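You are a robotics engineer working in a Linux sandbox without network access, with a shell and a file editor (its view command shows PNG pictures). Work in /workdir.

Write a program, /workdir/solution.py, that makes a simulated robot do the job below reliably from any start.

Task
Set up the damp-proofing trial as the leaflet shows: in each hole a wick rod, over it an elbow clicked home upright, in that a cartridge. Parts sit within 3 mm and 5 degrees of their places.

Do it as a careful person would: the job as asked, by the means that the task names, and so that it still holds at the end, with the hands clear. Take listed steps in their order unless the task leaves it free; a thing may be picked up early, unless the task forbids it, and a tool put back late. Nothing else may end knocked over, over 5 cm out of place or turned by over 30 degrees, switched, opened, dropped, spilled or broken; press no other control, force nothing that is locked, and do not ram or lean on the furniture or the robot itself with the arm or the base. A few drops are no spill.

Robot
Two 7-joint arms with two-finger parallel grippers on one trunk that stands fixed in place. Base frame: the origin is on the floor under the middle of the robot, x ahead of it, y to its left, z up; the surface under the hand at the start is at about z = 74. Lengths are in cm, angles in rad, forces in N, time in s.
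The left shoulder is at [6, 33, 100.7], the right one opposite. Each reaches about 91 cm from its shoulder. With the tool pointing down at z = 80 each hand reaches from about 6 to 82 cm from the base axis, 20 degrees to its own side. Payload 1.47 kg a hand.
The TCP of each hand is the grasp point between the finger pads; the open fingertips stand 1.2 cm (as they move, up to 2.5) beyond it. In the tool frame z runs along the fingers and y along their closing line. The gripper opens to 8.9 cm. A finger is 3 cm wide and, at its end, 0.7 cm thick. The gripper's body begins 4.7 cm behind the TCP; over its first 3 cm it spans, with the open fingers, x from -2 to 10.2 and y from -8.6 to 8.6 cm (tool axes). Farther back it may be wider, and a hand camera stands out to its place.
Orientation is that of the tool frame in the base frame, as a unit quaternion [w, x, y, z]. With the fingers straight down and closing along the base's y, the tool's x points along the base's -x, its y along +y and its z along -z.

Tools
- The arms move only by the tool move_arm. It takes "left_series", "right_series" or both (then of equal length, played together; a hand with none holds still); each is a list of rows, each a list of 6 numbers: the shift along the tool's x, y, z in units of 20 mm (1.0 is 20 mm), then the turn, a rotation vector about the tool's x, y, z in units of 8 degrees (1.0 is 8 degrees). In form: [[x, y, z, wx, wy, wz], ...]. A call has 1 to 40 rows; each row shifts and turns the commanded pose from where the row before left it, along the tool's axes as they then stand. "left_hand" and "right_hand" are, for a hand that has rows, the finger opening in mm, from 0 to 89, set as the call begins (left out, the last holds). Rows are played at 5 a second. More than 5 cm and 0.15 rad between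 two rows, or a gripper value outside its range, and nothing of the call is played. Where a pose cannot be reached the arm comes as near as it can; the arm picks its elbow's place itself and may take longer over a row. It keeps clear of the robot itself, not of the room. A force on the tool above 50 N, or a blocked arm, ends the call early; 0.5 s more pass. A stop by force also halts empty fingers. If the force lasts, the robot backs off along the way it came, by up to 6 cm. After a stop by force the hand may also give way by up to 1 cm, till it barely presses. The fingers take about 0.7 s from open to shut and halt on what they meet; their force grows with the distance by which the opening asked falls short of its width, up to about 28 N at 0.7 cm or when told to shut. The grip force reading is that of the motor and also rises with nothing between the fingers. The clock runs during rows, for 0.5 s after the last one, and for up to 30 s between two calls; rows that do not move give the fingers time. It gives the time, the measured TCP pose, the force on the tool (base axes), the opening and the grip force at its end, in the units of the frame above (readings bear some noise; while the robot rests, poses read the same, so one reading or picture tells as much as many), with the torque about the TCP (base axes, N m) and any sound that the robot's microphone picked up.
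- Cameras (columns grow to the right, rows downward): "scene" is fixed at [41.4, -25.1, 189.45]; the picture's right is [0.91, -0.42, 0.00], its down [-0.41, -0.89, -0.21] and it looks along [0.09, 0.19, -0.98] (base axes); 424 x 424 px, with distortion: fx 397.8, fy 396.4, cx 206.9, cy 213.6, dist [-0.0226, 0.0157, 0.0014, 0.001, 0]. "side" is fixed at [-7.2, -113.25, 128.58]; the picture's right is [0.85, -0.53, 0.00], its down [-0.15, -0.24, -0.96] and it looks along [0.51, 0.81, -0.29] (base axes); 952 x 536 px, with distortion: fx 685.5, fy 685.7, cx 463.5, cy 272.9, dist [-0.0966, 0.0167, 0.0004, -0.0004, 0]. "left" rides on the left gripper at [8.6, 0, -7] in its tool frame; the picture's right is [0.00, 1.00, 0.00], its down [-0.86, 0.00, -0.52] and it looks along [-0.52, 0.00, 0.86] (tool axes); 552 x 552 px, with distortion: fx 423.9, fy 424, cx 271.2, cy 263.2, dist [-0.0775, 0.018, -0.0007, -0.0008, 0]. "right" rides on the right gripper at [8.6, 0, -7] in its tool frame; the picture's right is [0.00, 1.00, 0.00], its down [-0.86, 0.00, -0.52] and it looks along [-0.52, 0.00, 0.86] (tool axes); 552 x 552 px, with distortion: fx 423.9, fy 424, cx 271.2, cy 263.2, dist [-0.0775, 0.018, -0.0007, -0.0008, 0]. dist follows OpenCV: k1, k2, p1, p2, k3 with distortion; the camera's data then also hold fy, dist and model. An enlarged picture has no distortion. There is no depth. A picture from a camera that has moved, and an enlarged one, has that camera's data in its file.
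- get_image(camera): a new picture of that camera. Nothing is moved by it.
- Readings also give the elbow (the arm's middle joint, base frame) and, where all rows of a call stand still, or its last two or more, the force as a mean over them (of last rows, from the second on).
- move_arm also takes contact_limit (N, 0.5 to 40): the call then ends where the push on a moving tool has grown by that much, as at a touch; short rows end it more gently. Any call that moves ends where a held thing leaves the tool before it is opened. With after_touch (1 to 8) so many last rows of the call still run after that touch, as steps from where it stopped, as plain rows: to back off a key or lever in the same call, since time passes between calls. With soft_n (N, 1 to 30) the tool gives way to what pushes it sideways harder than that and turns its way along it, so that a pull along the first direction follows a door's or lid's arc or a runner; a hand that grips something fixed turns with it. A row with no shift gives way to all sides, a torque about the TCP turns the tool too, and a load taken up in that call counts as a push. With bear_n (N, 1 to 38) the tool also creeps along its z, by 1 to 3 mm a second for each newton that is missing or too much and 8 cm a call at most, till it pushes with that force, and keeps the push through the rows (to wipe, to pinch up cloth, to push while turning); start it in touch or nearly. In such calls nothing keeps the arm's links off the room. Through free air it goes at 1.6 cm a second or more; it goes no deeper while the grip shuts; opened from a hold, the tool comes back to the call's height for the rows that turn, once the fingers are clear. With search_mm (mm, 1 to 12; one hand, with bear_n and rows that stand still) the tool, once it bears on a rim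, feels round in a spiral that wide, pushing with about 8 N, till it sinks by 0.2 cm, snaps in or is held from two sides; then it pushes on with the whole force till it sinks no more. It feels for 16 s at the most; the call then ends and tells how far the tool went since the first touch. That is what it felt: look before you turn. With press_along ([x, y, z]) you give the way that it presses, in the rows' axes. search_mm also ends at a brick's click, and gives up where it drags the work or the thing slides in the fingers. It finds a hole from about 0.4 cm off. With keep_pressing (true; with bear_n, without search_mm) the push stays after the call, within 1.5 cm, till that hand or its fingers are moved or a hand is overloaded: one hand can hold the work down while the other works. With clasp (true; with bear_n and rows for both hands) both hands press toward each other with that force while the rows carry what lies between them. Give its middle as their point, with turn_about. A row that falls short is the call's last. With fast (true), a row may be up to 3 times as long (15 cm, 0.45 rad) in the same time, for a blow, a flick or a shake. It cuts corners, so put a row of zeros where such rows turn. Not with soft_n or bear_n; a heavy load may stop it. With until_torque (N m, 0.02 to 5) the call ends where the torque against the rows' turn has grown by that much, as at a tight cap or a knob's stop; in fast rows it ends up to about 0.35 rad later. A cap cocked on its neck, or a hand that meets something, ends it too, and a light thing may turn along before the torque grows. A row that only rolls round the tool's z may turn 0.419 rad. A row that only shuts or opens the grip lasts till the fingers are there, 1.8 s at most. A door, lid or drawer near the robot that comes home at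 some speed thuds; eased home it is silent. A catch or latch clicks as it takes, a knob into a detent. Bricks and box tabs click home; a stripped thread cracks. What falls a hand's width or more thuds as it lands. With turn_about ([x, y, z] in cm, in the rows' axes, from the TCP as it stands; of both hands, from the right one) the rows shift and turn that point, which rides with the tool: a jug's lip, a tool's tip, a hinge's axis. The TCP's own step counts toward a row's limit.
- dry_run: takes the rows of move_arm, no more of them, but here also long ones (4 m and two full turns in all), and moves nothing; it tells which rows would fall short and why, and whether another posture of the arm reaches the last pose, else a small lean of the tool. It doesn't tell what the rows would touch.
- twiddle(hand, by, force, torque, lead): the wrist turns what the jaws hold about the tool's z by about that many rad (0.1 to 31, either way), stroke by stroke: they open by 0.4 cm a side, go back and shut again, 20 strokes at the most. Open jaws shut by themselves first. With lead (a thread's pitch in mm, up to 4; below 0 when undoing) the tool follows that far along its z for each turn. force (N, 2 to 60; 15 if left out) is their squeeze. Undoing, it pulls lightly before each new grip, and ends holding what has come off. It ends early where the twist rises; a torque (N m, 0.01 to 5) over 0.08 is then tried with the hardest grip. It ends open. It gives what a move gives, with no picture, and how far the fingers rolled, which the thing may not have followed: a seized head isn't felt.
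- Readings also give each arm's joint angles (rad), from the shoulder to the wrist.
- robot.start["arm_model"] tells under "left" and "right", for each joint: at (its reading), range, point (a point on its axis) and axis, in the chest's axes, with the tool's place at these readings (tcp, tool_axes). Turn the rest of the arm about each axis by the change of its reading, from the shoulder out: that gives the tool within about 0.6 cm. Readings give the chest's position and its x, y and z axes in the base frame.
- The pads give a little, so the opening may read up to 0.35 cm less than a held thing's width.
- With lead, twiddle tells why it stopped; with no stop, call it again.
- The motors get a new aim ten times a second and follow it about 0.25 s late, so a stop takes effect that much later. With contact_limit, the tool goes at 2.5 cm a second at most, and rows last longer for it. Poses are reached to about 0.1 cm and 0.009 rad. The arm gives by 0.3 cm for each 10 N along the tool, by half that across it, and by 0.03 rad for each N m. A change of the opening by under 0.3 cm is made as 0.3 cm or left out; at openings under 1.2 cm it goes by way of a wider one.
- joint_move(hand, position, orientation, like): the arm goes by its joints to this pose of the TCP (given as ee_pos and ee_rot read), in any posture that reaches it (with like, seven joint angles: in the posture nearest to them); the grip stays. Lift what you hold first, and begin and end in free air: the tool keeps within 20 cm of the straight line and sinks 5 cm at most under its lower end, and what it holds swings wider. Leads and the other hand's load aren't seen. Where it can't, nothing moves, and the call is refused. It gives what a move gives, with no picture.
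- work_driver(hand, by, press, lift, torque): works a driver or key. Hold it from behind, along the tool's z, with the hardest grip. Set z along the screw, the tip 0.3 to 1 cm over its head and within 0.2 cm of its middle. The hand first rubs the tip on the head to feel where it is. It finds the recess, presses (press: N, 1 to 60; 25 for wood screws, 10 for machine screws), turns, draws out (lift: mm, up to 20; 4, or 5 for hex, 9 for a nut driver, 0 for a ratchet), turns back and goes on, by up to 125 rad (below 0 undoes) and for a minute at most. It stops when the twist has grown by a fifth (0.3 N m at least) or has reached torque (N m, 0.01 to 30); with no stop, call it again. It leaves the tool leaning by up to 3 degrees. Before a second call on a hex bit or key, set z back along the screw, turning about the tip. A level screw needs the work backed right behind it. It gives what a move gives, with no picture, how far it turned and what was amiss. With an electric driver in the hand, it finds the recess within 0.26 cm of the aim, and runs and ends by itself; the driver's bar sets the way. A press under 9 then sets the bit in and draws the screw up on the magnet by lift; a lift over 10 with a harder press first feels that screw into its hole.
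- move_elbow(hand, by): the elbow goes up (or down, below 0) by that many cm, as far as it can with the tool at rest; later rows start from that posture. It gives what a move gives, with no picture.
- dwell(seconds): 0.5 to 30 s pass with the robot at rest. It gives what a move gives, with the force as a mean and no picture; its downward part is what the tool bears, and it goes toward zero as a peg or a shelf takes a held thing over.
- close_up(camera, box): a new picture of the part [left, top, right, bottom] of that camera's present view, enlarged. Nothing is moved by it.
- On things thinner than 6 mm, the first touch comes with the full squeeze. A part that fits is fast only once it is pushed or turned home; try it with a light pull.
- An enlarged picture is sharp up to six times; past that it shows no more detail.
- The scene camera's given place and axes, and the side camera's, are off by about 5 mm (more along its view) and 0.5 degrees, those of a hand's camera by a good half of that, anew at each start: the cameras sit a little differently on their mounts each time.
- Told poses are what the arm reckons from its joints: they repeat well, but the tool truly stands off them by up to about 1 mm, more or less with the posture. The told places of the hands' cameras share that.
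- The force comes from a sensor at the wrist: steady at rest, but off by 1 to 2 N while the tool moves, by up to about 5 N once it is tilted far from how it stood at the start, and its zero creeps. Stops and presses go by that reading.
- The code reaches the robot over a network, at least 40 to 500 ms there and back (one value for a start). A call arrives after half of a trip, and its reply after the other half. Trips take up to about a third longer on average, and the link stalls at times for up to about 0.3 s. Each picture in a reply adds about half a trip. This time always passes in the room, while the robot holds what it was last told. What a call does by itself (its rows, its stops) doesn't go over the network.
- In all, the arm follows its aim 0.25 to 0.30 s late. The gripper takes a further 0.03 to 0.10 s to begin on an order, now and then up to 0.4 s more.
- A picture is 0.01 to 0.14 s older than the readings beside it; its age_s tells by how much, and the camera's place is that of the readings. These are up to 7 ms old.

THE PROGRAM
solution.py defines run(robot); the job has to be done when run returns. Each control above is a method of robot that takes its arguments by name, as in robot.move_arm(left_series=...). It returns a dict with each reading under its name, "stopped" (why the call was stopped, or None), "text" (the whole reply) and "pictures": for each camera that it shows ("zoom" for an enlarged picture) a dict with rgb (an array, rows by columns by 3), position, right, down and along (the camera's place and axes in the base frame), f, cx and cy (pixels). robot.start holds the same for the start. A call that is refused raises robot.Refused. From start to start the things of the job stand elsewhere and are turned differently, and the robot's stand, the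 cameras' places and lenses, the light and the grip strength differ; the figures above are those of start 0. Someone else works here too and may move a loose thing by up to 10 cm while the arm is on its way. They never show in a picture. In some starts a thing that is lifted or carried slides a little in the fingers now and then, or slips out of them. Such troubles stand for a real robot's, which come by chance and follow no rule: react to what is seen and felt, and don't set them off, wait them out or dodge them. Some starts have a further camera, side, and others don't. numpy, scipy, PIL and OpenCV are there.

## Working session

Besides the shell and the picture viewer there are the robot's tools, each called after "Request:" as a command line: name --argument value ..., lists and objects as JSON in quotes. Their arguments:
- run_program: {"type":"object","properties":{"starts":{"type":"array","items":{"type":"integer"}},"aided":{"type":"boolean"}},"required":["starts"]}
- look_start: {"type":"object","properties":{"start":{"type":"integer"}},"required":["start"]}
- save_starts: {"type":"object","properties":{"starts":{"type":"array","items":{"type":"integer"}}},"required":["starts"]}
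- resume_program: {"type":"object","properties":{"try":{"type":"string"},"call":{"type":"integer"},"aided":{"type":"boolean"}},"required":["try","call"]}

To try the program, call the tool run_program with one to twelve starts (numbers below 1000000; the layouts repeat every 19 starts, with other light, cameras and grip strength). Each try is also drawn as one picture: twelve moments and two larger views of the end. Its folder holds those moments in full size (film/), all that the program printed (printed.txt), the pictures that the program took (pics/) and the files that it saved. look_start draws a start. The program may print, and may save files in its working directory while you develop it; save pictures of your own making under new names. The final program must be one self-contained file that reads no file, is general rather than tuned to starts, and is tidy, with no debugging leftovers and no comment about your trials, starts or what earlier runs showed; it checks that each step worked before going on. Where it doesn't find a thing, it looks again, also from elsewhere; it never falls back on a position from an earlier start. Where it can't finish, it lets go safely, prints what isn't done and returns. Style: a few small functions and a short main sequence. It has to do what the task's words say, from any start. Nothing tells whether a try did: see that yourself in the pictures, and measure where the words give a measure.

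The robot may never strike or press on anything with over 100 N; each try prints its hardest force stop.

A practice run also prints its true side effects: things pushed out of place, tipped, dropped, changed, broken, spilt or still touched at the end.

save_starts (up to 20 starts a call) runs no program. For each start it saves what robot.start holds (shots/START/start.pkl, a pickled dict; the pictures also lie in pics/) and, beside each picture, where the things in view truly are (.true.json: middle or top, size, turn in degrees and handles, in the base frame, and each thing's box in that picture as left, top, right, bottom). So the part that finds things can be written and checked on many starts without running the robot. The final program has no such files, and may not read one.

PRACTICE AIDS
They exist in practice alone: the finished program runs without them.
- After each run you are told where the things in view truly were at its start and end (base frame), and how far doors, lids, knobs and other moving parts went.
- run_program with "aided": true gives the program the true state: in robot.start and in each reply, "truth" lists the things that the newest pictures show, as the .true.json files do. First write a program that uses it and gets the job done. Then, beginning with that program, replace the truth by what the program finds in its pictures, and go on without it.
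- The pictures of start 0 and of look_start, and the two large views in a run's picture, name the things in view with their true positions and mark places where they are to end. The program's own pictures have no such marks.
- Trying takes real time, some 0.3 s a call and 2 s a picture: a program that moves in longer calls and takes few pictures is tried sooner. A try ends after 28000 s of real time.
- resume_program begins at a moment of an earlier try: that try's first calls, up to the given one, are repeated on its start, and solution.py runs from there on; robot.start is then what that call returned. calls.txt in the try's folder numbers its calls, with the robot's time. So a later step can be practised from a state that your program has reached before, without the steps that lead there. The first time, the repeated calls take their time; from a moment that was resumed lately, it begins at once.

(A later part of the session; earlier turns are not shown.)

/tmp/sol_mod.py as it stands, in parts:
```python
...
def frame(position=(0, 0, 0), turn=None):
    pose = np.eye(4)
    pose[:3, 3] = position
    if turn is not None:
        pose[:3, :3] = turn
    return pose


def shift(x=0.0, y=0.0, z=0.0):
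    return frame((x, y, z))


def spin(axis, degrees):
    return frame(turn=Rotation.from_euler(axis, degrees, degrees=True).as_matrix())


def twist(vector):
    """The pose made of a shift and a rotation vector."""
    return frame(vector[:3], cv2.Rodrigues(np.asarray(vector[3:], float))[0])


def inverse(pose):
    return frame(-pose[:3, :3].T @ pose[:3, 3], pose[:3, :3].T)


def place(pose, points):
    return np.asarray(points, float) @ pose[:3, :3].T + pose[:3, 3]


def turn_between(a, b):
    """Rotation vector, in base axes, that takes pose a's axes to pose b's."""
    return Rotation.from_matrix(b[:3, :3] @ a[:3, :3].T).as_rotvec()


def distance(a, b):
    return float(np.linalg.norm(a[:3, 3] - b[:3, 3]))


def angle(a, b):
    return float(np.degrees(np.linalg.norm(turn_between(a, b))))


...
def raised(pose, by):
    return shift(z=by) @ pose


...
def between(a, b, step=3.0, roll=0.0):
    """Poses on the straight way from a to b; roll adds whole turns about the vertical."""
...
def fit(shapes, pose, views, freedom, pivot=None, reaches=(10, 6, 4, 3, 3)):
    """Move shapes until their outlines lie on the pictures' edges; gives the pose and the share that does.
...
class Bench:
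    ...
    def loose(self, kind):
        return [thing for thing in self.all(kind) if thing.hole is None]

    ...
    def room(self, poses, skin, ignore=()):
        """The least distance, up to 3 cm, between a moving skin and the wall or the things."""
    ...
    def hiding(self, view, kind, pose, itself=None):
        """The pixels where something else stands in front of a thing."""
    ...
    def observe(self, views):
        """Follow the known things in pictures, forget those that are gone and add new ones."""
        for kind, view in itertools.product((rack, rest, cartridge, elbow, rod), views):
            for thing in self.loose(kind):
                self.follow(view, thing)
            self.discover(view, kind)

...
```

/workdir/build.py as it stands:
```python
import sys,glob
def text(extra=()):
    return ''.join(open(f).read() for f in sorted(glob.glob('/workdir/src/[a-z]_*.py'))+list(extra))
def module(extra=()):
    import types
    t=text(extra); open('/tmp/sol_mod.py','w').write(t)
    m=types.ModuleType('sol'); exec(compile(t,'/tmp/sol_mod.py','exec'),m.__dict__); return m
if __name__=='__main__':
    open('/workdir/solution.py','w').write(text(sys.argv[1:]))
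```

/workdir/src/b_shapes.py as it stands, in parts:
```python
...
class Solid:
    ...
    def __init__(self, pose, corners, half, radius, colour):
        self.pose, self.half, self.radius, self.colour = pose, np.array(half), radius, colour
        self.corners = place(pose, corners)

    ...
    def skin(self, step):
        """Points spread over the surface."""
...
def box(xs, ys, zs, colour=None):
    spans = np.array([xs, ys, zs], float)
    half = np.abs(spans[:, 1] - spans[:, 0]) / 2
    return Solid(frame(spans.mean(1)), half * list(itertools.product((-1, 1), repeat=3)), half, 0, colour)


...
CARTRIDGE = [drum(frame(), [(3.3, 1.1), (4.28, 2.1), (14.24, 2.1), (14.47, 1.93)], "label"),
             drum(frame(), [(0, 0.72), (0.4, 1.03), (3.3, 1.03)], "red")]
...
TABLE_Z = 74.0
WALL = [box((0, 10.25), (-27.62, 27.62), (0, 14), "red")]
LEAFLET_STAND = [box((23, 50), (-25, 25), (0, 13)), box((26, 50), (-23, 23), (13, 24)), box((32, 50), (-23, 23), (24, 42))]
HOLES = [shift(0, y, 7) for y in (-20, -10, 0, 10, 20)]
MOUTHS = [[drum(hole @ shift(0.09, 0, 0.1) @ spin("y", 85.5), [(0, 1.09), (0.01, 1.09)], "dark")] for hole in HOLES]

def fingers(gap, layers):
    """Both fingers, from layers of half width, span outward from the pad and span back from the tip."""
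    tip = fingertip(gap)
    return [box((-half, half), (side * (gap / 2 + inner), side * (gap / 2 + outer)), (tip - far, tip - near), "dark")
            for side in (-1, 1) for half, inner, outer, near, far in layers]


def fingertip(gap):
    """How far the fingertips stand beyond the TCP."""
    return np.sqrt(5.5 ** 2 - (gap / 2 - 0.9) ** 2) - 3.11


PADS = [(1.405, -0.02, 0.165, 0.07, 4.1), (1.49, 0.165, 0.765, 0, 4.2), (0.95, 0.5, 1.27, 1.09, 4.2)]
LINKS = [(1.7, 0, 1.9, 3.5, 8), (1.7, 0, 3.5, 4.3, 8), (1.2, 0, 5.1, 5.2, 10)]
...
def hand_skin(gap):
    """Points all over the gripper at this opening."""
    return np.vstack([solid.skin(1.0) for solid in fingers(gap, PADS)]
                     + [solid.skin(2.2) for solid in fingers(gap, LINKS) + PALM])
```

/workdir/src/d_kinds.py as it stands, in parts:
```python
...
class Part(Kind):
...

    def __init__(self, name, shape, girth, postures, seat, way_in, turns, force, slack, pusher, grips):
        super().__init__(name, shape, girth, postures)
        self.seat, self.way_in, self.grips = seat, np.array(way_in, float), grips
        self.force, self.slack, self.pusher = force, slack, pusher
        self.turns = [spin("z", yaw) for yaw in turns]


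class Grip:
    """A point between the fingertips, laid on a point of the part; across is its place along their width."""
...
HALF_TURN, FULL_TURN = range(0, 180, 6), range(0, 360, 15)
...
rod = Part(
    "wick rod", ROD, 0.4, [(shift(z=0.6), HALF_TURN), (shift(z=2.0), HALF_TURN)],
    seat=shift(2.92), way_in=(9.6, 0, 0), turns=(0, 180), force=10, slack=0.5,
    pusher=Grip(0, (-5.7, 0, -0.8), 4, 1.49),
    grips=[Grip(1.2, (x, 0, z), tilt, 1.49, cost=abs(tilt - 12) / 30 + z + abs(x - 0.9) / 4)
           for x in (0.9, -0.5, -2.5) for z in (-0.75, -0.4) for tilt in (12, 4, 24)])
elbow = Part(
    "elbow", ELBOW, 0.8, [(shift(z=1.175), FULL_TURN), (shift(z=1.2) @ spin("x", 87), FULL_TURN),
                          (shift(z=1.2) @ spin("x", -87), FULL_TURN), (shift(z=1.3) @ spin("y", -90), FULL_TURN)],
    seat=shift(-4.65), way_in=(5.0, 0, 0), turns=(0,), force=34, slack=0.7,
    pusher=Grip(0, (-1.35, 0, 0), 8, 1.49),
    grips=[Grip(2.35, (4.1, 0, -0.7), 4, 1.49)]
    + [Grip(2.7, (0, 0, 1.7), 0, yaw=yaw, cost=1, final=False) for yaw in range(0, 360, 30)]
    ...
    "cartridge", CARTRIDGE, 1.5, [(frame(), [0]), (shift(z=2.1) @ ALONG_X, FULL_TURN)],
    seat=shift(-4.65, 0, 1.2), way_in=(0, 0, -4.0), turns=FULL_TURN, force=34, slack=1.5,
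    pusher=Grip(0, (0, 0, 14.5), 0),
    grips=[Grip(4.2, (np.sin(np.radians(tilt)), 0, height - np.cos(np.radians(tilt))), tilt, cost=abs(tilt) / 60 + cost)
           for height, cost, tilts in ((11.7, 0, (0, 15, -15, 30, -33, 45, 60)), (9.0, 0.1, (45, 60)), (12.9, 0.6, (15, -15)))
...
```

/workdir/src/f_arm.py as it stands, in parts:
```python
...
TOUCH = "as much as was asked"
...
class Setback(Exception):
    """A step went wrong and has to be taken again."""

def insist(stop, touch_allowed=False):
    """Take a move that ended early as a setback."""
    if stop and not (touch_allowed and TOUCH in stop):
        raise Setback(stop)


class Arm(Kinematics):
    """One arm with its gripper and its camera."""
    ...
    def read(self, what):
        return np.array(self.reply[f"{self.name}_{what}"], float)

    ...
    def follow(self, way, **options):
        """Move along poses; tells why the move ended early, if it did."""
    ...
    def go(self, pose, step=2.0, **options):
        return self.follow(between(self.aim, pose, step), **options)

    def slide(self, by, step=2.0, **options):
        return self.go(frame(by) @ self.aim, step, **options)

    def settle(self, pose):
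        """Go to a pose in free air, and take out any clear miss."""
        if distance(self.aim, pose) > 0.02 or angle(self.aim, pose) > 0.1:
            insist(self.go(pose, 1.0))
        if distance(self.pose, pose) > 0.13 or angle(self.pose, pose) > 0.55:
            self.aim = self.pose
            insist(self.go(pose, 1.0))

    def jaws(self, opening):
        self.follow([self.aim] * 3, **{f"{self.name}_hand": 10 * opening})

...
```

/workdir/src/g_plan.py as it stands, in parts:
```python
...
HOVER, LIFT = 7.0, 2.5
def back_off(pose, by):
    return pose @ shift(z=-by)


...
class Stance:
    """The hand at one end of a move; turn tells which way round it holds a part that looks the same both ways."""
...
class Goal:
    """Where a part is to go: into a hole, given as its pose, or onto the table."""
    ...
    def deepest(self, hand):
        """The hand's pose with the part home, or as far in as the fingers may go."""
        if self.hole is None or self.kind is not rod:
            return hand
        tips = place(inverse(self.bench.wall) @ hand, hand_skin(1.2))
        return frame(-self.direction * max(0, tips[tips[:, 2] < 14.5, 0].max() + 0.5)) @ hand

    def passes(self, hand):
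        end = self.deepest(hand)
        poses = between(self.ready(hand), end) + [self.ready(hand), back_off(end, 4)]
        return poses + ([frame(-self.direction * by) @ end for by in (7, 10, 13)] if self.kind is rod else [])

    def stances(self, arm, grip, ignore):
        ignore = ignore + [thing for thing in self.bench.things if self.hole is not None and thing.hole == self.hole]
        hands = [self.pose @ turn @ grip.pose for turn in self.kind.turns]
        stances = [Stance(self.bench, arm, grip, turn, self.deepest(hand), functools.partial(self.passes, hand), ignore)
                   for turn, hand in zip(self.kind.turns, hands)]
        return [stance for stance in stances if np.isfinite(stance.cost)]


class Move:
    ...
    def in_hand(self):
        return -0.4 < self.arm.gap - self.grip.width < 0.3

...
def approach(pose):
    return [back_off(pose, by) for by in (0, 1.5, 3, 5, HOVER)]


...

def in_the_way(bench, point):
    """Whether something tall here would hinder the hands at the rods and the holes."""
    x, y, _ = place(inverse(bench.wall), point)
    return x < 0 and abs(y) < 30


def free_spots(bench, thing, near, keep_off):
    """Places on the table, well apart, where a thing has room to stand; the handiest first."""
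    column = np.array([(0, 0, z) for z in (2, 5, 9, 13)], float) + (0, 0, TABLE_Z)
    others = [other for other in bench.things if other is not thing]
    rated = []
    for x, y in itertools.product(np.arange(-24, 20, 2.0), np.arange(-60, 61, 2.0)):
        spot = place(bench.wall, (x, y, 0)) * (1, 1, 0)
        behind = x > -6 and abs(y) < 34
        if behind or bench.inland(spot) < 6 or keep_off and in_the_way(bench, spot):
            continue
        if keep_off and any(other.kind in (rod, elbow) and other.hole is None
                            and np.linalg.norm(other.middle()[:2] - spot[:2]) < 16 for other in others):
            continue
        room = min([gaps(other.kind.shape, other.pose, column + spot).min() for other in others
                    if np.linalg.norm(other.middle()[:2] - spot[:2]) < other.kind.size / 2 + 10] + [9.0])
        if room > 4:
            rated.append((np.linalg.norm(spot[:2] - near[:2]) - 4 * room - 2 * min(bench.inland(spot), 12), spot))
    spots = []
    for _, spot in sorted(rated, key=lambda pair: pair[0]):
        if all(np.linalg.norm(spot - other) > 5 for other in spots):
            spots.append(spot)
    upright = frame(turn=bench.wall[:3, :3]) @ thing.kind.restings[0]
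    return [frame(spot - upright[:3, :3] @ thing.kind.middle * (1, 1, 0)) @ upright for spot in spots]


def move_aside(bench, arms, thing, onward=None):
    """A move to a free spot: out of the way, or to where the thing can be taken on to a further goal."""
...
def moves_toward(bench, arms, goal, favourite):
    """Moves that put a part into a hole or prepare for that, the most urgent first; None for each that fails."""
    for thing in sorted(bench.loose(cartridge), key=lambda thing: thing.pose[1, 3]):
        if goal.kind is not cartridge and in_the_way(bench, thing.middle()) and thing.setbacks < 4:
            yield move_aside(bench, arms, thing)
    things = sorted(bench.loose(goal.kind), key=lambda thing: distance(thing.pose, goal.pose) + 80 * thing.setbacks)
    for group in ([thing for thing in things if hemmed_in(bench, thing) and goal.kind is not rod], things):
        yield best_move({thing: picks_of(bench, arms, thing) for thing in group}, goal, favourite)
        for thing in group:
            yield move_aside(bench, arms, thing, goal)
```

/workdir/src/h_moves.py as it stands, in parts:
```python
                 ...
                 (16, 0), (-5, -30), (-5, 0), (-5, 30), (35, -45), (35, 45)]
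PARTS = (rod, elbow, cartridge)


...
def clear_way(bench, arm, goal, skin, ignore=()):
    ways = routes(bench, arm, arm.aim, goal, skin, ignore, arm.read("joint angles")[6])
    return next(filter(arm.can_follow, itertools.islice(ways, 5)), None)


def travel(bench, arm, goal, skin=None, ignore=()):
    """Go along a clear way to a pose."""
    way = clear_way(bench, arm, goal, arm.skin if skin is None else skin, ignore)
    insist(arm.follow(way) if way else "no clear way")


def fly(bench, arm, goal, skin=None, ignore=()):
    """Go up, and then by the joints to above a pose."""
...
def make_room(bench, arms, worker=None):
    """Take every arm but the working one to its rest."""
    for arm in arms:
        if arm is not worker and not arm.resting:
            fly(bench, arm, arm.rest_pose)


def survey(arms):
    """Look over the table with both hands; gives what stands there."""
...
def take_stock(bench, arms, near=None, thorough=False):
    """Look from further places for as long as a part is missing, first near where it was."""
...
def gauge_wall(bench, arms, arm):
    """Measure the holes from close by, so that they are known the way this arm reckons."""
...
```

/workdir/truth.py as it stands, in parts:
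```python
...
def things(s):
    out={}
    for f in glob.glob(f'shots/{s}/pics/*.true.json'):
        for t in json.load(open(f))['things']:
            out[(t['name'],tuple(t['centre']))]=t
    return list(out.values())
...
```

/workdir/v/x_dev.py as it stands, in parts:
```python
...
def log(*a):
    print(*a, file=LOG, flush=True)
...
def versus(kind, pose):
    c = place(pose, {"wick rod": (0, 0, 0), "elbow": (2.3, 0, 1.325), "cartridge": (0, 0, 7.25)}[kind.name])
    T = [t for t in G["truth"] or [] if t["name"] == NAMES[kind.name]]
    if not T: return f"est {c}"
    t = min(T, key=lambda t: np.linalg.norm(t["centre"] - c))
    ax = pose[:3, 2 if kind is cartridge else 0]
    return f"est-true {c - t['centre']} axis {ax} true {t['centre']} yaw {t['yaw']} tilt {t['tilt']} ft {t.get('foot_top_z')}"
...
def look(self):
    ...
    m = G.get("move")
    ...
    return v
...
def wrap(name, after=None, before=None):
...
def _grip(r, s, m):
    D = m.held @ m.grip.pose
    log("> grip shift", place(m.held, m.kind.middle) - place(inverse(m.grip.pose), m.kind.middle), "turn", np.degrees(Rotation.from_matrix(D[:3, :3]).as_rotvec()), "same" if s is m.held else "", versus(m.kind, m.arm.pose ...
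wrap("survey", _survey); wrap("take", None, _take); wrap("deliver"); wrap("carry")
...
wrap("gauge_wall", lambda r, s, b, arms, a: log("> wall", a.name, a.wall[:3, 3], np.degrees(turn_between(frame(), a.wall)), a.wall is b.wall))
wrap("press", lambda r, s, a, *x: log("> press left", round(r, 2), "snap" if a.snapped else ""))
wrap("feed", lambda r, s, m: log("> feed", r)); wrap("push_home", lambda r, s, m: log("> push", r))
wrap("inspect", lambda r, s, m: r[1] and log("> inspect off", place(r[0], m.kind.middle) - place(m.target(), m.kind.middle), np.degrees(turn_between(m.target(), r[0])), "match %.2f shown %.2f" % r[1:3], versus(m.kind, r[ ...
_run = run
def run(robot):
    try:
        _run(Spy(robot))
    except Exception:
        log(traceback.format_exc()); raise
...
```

```bash
cd /workdir && python3 - <<'E'
def sub(p,a,b):
    s=open(p).read(); assert s.count(a)==1,(p,a,s.count(a)); open(p,'w').write(s.replace(a,b))
sub('src/b_shapes.py','WALL = [box((0, 10.25),','WALL = [box((0.1, 10.3),')
sub('src/b_shapes.py','hole @ shift(0.09, 0, 0.1)','hole @ shift(0.19, 0, 0.09)')
# kinds
sub('src/d_kinds.py','''    def __init__(self, name, shape, girth, postures, seat, way_in, turns, force, slack, pusher, grips):
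        super().__init__(name, shape, girth, postures)
        self.seat, self.way_in, self.grips = seat, np.array(way_in, float), grips
        self.force, self.slack, self.pusher = force, slack, pusher
''','''    def __init__(self, name, shape, girth, postures, seat, way_in, turns, force, slack, back, grips):
        super().__init__(name, shape, girth, postures)
        self.seat, self.way_in, self.grips = seat, np.array(way_in, float), grips
        self.force, self.slack, self.back = force, slack, back
''')
sub('src/d_kinds.py','''force=10, slack=0.5,
    pusher=Grip(0, (-5.7, 0, -0.8), 4, 1.49),
''','''force=10, slack=0.5, back=(-5.7, 0, 0),
''')
sub('src/d_kinds.py','''force=34, slack=0.7,
    pusher=Grip(0, (-1.35, 0, 0), 8, 1.49),
''','''force=34, slack=0.7, back=(-1.35, 0, -0.3),
''')
sub('src/d_kinds.py','''way_in=(0, 0, -4.0), turns=FULL_TURN, force=34, slack=1.5,
    pusher=Grip(0, (0, 0, 14.5), 0),
''','''way_in=(0, 0, -4.5), turns=FULL_TURN, force=34, slack=1.5, back=(0, 0, 14.5),
''')
s=open('src/d_kinds.py').read()+'''END_GRIP = Grip(1.2, (-3.9, 0, -0.6), 4, 1.49)
PARTS = (rod, elbow, cartridge)
'''
open('src/d_kinds.py','w').write(s)
sub('src/h_moves.py','PARTS = (rod, elbow, cartridge)\n','')
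# plan
sub('src/g_plan.py','''        poses = between(self.ready(hand), end) + [self.ready(hand), back_off(end, 4)]
        return poses + ([frame(-self.direction * by) @ end for by in (7, 10, 13)] if self.kind is rod else [])
''','''        return between(self.ready(hand), end) + [self.ready(hand), back_off(end, 4)]
''')
sub('src/g_plan.py','''        hands = [self.pose @ turn @ grip.pose for turn in self.kind.turns]
        stances = [Stance(self.bench, arm, grip, turn, self.deepest(hand), functools.partial(self.passes, hand), ignore)
                   for turn, hand in zip(self.kind.turns, hands)]
''','''        turns = self.kind.turns if self.kind is cartridge else [frame()]
        hands = [self.pose @ turn @ grip.pose for turn in turns]
        stances = [Stance(self.bench, arm, grip, turn, self.deepest(hand), functools.partial(self.passes, hand), ignore)
                   for turn, hand in zip(turns, hands)]
''')
sub('src/g_plan.py','''def in_the_way(bench, point):''','''def in_the_way(bench, point, margin=0):''')
sub('src/g_plan.py','''    return x < 0 and abs(y) < 30
''','''    return x < margin and abs(y) < 30 + margin
''')
sub('src/g_plan.py','''keep_off and in_the_way(bench, spot):''','''keep_off and in_the_way(bench, spot, 1.5):''')
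sub('src/g_plan.py','''        for thing in group:
            yield move_aside(bench, arms, thing, goal)
''','''        for thing in group:
            yield move_aside(bench, arms, thing, goal)
    for thing, kind in itertools.product(things, PARTS):
        for other in bench.loose(kind):
            if kind is not goal.kind and np.linalg.norm(other.middle() - thing.middle()) < 15:
                yield move_aside(bench, arms, other)
''')
sub('src/f_arm.py','''def insist(stop, touch_allowed=False):
    """Take a move that ended early as a setback."""
    if stop and not (touch_allowed and TOUCH in stop):
        raise Setback(stop)
''','''def insist(trouble):
    """Take any trouble, such as a move that ended early, as a setback."""
    if trouble:
        raise Setback(trouble)
''')
E
cat > src/i_job.py <<'E'


# ---------------------------------------------------------------- handling one part

SNUG, LOOSE = (0.1, 0.03, 0.1, 0.2, 0.5, 0.2), (0.6, 0.03, 0.6, 0.3, 6, 0.3)
SLIDES = [frame()] + [shift(x, 0, z) @ spin("y", turn) for x in (-0.7, 0.7) for z in (-0.7, 0.7) for turn in (-14, 0, 14)]
NUDGES = [(0, 0), (0, 0.25), (0, -0.25), (0.25, 0), (-0.25, 0), (0, 0.5), (0, -0.5)]
BORE_DEPTH, BORE_PLAY, MAX_LEAN = 1.4, 0.22, 1.6


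def check_pick(move):
    """Look at the thing to be taken; gives the hand's pose for that."""
    bench, thing = move.bench, move.thing
    bench.observe([move.arm.look()])
    grasp = thing.pose @ move.pick.turn @ move.grip.pose
    if thing not in bench.things or distance(grasp, move.pick.pose) > 1.5 or angle(grasp, move.pick.pose) > 10:
        raise Setback(f"the {move.kind.name} is not where it was")
    if bench.room(approach(grasp), hand_skin(round(move.pick.opening, 1)), [thing]) < 0.1:
        raise Setback(f"no room at the {move.kind.name}")
    return grasp


def take(move):
    """Close the fingers on the thing."""
    bench, arm = move.bench, move.arm
    fly(bench, arm, back_off(move.pick.pose, HOVER))
    arm.jaws(move.pick.opening)
    travel(bench, arm, back_off(check_pick(move), HOVER))
    grasp = check_pick(move)
    try:
        arm.settle(back_off(grasp, HOVER - 1))
        insist(arm.go(grasp, 1.0, contact_limit=8))
        arm.jaws(0)
        insist(not move.in_hand() and f"the {move.kind.name} was not gripped well")
    except Setback:
        move.thing.setbacks += 1
        arm.jaws(move.pick.opening)
        arm.go(back_off(grasp, HOVER))
        raise
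    bench.things.remove(move.thing)


def carry(move):
    """Lift the held part and bring it to just before its goal."""
    bench, arm, ready, ignore = move.bench, move.arm, move.goal.ready(move.hand()), move.drop.ignore
    insist(arm.go(raised(arm.aim, LIFT), 0.6))
    way = clear_way(bench, arm, ready, move.skin(), ignore)
    if way:
        return insist(arm.follow(way))
    fly(bench, arm, ready, move.skin(), ignore)
    travel(bench, arm, ready, move.skin(), ignore)


def gauge_grip(move):
    """See how the part sits in the fingers now, for it may have slid."""
    view, tool, shapes = move.arm.look(), move.arm.pose, [move.kind.shape]
    view.blockers, view.colours["pale"] = (fingers(move.arm.gap, PADS + LINKS[:2]), tool), view.colours["grey"]
    views, pads = [(view, np.zeros_like(view.hidden))], tool @ shift(z=1)
    pose, share = fit(shapes, tool @ move.held, views, SNUG, pads, (6, 4, 3))
    guesses = [fit(shapes, pads @ slide @ shift(z=-1) @ move.held, views, LOOSE, pads, (28, 20, 12, 7, 4, 3)) for slide in SLIDES]
    slid, slid_share = max(guesses, key=lambda guess: guess[1])
    if slid_share > max(0.45, share + 0.14):
        pose, _ = fit(shapes, slid, views, LOOSE, pads, (6, 4, 3))
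    move.held = inverse(tool) @ pose


def press(arm, end, direction, limit, beyond, clicks=False):
    """Push toward a pose, yielding sideways, until it clicks, bottoms or is passed; gives the way left and whether it is firm.

    A part has bottomed when it stands still near the pose under clearly more force than it took to slide.
    """
    unloaded, arm.snapped, righted, sliding, before = arm.read("ft_force"), False, 0.0, 0.0, np.inf
    arm.go(end, 0.4, contact_limit=min(8, limit))
    for _ in range(40):
        force, pose, aim = arm.read("ft_force") - unloaded, arm.pose, arm.aim
        push, left = -force @ direction, (end - pose)[:3, 3] @ direction
        sliding, before = max(sliding, push) if before - left > 0.12 else sliding, left
        firm = arm.snapped or not clicks and left < 0.5 and push > min(sliding + 4, limit)
        if firm or push > limit or left + beyond < 0.08:
            break
        if angle(pose, end) > 0.5 and righted < 2.5:
            righted += 0.7 * angle(pose, end)
            aim = frame(aim[:3, 3], twist(np.r_[0, 0, 0, 0.7 * turn_between(pose, end)])[:3, :3] @ aim[:3, :3])
        step = np.clip(left - 0.1, 0.3 if beyond and limit > 8 else 0.15, 0.5 if push < limit - 8 else 0.3)
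        if arm.go(frame(step * direction + 0.03 * (force + push * direction)) @ aim, 0.25):
            break
    arm.go(frame(-left * direction) @ end)
    return left, firm or arm.snapped


def feed(move):
    """Bring the held part into its place, or as far as the fingers may go; tells whether it is surely home."""
    bench, arm, goal, kind = move.bench, move.arm, move.goal, move.kind
    across = np.array([bench.wall[:3, 1], np.cross(goal.direction, bench.wall[:3, 1])])
    for nudge in NUDGES:
        gauge_grip(move)
        hand = frame(nudge @ across) @ move.hand()
        if bench.room(goal.passes(hand), hand_skin(move.grip.width), move.drop.ignore) < 0.15:
            insist(goal.hole is not None and f"the {kind.name} has slid too far in the fingers")
            hand = move.drop.pose
        arm.settle(goal.ready(hand))
        if goal.hole is None:
            left, home = press(arm, hand, goal.direction, 3, 0.6)
        else:
            left, home = press(arm, goal.deepest(hand), goal.direction, kind.force, 0.35 * (kind is not rod), kind is elbow)
        insist(not move.in_hand() and f"the {kind.name} has left the fingers")
        if left < (1.5 if goal.hole is None else kind.slack):
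            return home and kind is not rod
        insist(arm.go(goal.ready(hand), 1.0))
    raise Setback(f"the {kind.name} does not go in")


def deliver(move):
    """Carry the held part to its goal and let go of it; tells whether it is surely home."""
    carry(move)
    home, thing = feed(move), move.thing
    thing.pose, thing.hole, thing.seen_from = move.goal.pose @ move.drop.turn, move.goal.hole, np.inf
    move.bench.things.append(thing)
    move.arm.jaws(move.drop.opening)
    return home


def drooping(move):
    """The pose that a rod sinks to when it is let go part way in its hole."""
    hole = move.target() @ inverse(rod.seat)
    middle = place(inverse(hole) @ move.arm.pose @ move.held, (0, 0, 0))[0] - BORE_DEPTH
    slope = BORE_PLAY / max(2.0, middle + 5.5) * (middle < 0)
    return hole @ shift(BORE_DEPTH, 0, -BORE_PLAY / 2) @ spin("y", -np.degrees(slope)) @ shift(middle)


def regrip(move, pose, grip):
    """Take hold of a part as it sits in its hole, set it straight and press it home."""
    arm, way = move.arm, move.goal.direction
    move.grip, move.held = grip, inverse(grip.pose)
    arm.go(pose @ grip.pose, 1.0, contact_limit=8)
    arm.jaws(0)
    left, firm = np.inf, False
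    if move.in_hand():
        arm.go(frame(-way * ((move.hand() - arm.aim)[:3, 3] @ way)) @ move.hand(), 0.3)
        left, firm = press(arm, move.hand(), way, move.kind.force, 0.8)
    arm.jaws(move.drop.opening)
    return firm and left < 0.5


def push_home(move):
    """Push a part that sits in its hole the rest of the way with the closed fingers."""
    arm, way, kind = move.arm, move.goal.direction, move.kind
    tips = place(frame(turn=move.drop.pose[:3, :3]), [(x, 0, fingertip(0)) for x in (-1.49, 1.49)])
    lead = tips[(tips @ way).argmax()] if np.ptp(tips @ way) > 0.3 else tips.mean(0)
    hand = frame(place(move.target(), kind.back) - lead, move.drop.pose[:3, :3])
    behind = frame(-(kind.slack + 1) * way) @ hand
    insist(arm.slide(-way * ((arm.aim - behind)[:3, 3] @ way), contact_limit=12))
    arm.settle(behind)
    arm.jaws(0)
    left, firm = press(arm, hand, way, 38, 0.5, kind is elbow)
    insist(arm.go(behind))
    arm.jaws(move.drop.opening)
    return firm or abs(left) < 0.15


def inspect(move):
    """The pose of a cartridge that stands in its elbow."""
    arm, target = move.arm, move.target()
    insist(arm.go(back_off(target @ move.grip.pose, 4)))
    view = arm.look()
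    pose, share = fit([CARTRIDGE], target, [(view, move.bench.hiding(view, cartridge, target, move.thing))],
                      (0.12, 0.12, 0.12, 3, 3, 0.01), target @ shift(z=2), (16, 10, 6, 4, 3))
    return pose if share > 0.5 else target


def finish(move, home):
    """Set right what is still amiss with a part that has been let go in its hole."""
    for _ in range(5):
        if not home:
            home = regrip(move, drooping(move), END_GRIP) if move.kind is rod else push_home(move)
            continue
        pose = inspect(move) if move.kind is cartridge else move.target()
        if angle(pose, move.target()) < MAX_LEAN:
            return
        home = regrip(move, pose, move.grip)
    insist(not home and f"the {move.kind.name} is not home")


def set_down(move):
    """Put a part that is still in the hand back onto the table."""
    bench, arm = move.bench, move.arm
    for spot in free_spots(bench, move.thing, arm.pose[:3, 3], keep_off=move.kind is cartridge):
        goal = Goal(bench, move.kind, spot)
        for drop in sorted(goal.stances(arm, move.grip, []), key=lambda drop: drop.cost + angle(drop.pose, arm.pose) / 200):
            if drop.opening:
                move.goal, move.drop = goal, drop
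                return deliver(move)
    raise Setback(f"no place to put the {move.kind.name} down")


# ---------------------------------------------------------------- the job

def recover(move, arms):
    """After a setback, put down what is still in the hand and look for what has gone."""
    bench, thing = move.bench, move.thing
    for _ in range(3):
        if thing not in bench.things and move.in_hand():
            thing.setbacks += 1
            with contextlib.suppress(Setback):
                set_down(move)
    insist(thing not in bench.things and move.in_hand() and f"the {move.kind.name} cannot be put down")
    take_stock(bench, arms, move.arm.pose[:3, 3])


def fill(bench, arms, kind, hole):
    """Get a part of a kind into a hole."""
    goal, searches = Goal(bench, kind, bench.wall @ HOLES[hole] @ kind.seat, hole), 0
    for _ in range(16):
        move = next(filter(None, moves_toward(bench, arms, goal, next((arm for arm in arms if not arm.resting), None))), None)
        if move is None:
            searches += 1
            insist(searches > 2 and f"no {kind.name} can be taken")
            take_stock(bench, arms, thorough=True)
            continue
        try:
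            if move.goal is goal and move.arm.wall is None:
                gauge_wall(bench, arms, move.arm)
            make_room(bench, arms, move.arm)
            take(move)
            home = deliver(move)
        except Setback as setback:
            print("Setback:", setback)
            recover(move, arms)
            continue
        if move.goal is goal:
            return finish(move, home)
    raise Setback("too many setbacks")


def let_go(bench, arms):
    """Lower whatever is still held until it rests on something, and take the hands away."""
    for arm in arms:
        if arm.gap > 0.5 and arm.read("finger_force") > 8:
            arm.go(raised(arm.aim, -30), contact_limit=3)
            arm.jaws(min(8.9, arm.gap + 2))
    with contextlib.suppress(Setback):
        make_room(bench, arms)


def run(robot):
    arms, bench = [Arm(robot, "left"), Arm(robot, "right")], None
    steps = list(itertools.product(PARTS, reversed(range(len(HOLES)))))
    try:
        bench = survey(arms)
        take_stock(bench, arms)
        while steps:
            fill(bench, arms, *steps[0])
            steps.pop(0)
    except Setback as setback:
        print(f"Stopped ({setback}). Not done:", ", ".join(f"{kind.name} {hole + 1}" for kind, hole in steps))
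    if bench:
        let_go(bench, arms)
E
python3 - <<'E'
p='/workdir/v/x_dev.py'; s=open(p).read()
a=s.index('wrap("press"'); b=s.index('_run = run')
s=s[:a]+'''wrap("press", lambda r, s, a, *x: log("> press left", round(r[0], 2), r[1], "snap" if a.snapped else ""))
wrap("push_home", lambda r, s, m: log("> push", r)); wrap("regrip", lambda r, s, m, *a: log("> regrip", r))
wrap("set_down", None, lambda m: log("> set_down")); wrap("finish"); wrap("feed")
wrap("inspect", lambda r, s, m: log("> inspect off", place(r, m.kind.middle) - place(m.target(), m.kind.middle), np.degrees(turn_between(m.target(), r)), versus(m.kind, r)))
'''+s[b:]
s=s.replace('''"same" if s is m.held else "",''','''"SLID" if distance(s, m.held) > 0.3 or angle(s, m.held) > 1.8 else "",''')
s=s.replace('''_run = run
''','''_run = run
def print(*a, **k):
    import builtins
    builtins.print(*a, **k) if k else (log("P", *a), builtins.print(" ".join(map(str, a))[:70]))
''')
open(p,'w').write(s)
E
python3 build.py v/x_dev.py && python3 -c "import solution"; rm -f log.txt; python3 build.py; cat t14.py | head -40
```

```text
import build, pickle, numpy as np, time, sys, truth, walls, glob, json, data
S=build.module(); np.set_printoptions(precision=1,suppress=True,linewidth=200)
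def thing(t):
    n=t['name']; c=np.array(t['centre'])
    if n=='wick rod': return S.Thing(S.rod,S.frame(c)@S.spin('z',t['yaw']+90))
    if n=='feed elbow': return S.Thing(S.elbow,S.frame(c)@S.spin('z',t['yaw']+90)@S.shift(-2.3,0,-1.325))
    if n=='fluid cartridge' and t['tilt']<5: return S.Thing(S.cartridge,S.frame(c-(0,0,7.2)))
    if n=='fluid cartridge': return S.Thing(S.cartridge,S.frame(c)@S.spin('z',180)@S.ALONG_X@S.shift(z=-7.25))
def make(s):
    x,y=walls.W[s]; wall=S.shift(x,y,74)
    b=S.Bench(wall,np.float32([[[x-27,y-65]],[[x+48,y-65]],[[x+48,y+65]],[[x-27,y+65]]]))
    b.things=[t for t in map(thing,truth.things(s)) if t]
    R=b.all(S.rod); P=R[0].pose.copy(); P[:3,3]=np.mean([r.pose[:3,3] for r in R],0)-(0,0,2)
    b.things+=[S.Thing(S.rest,P),S.Thing(S.rack,S.shift(x-6.875,y-36,74))]
    class Rb: start=pickle.load(open(f'shots/{s}/start.pkl','rb'))
    return b,[S.Arm(Rb,n) for n in ('left','right')]
def desc(m):
    def tl(P): return f"y{S.wrapped(S.heading(P[:3,1])-90):.0f}t{-np.degrees(np.arcsin(P[2,0])):.0f}"
    n=m.arm.whole_turns(m.pick.pose,m.drop.pose)
    return f"{m.arm.name[0].upper()}{m.thing.kind.name[0]}{m.goal.hole if m.goal.hole is not None else m.goal.pose[:2,3].round().astype(int).tolist()}"+(f"[{tl(m.pick.pose)}>{tl(m.drop.pose)}]" if m.thing.kind is S.cartridge or not m.pick.grip.final else '')+('@' if n else '')+(f"s{max(m.arm.stretch(m.drop.pose),m.arm.stretch(m.pick.pose)):.0f}" if max(m.arm.stretch(m.drop.pose),m.arm.stretch(m.pick.pose))>60 else '')
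if __name__=='__main__':
  for s in [int(a) for a in sys.argv[1:]] or range(19):
    b,arms=make(s); t0=time.time(); out=[]; fav=None
    for kind in (S.rod,S.elbow,S.cartridge):
        for hole in (4,3,2,1,0):
            for _ in range(8):
                m=next(filter(None,S.moves_toward(b,arms,S.Goal(b,kind,b.wall@S.HOLES[hole]@kind.seat,hole),fav)),None)
                if m is None: out.append(f'FAIL-{kind.name}{hole}'); break
                out.append(desc(m)); m.thing.pose=m.goal.pose; m.thing.hole=m.goal.hole; fav=m.arm
                if m.goal.hole is not None: break
    print(s,f'{time.time()-t0:.0f}s',len(out),' '.join(out),flush=True)
```

```bash
cd /workdir; python3 build.py v/x_dev.py && python3 -c "import solution"; rm -f log.txt; grep -c . solution.py
```

```text
1207
```

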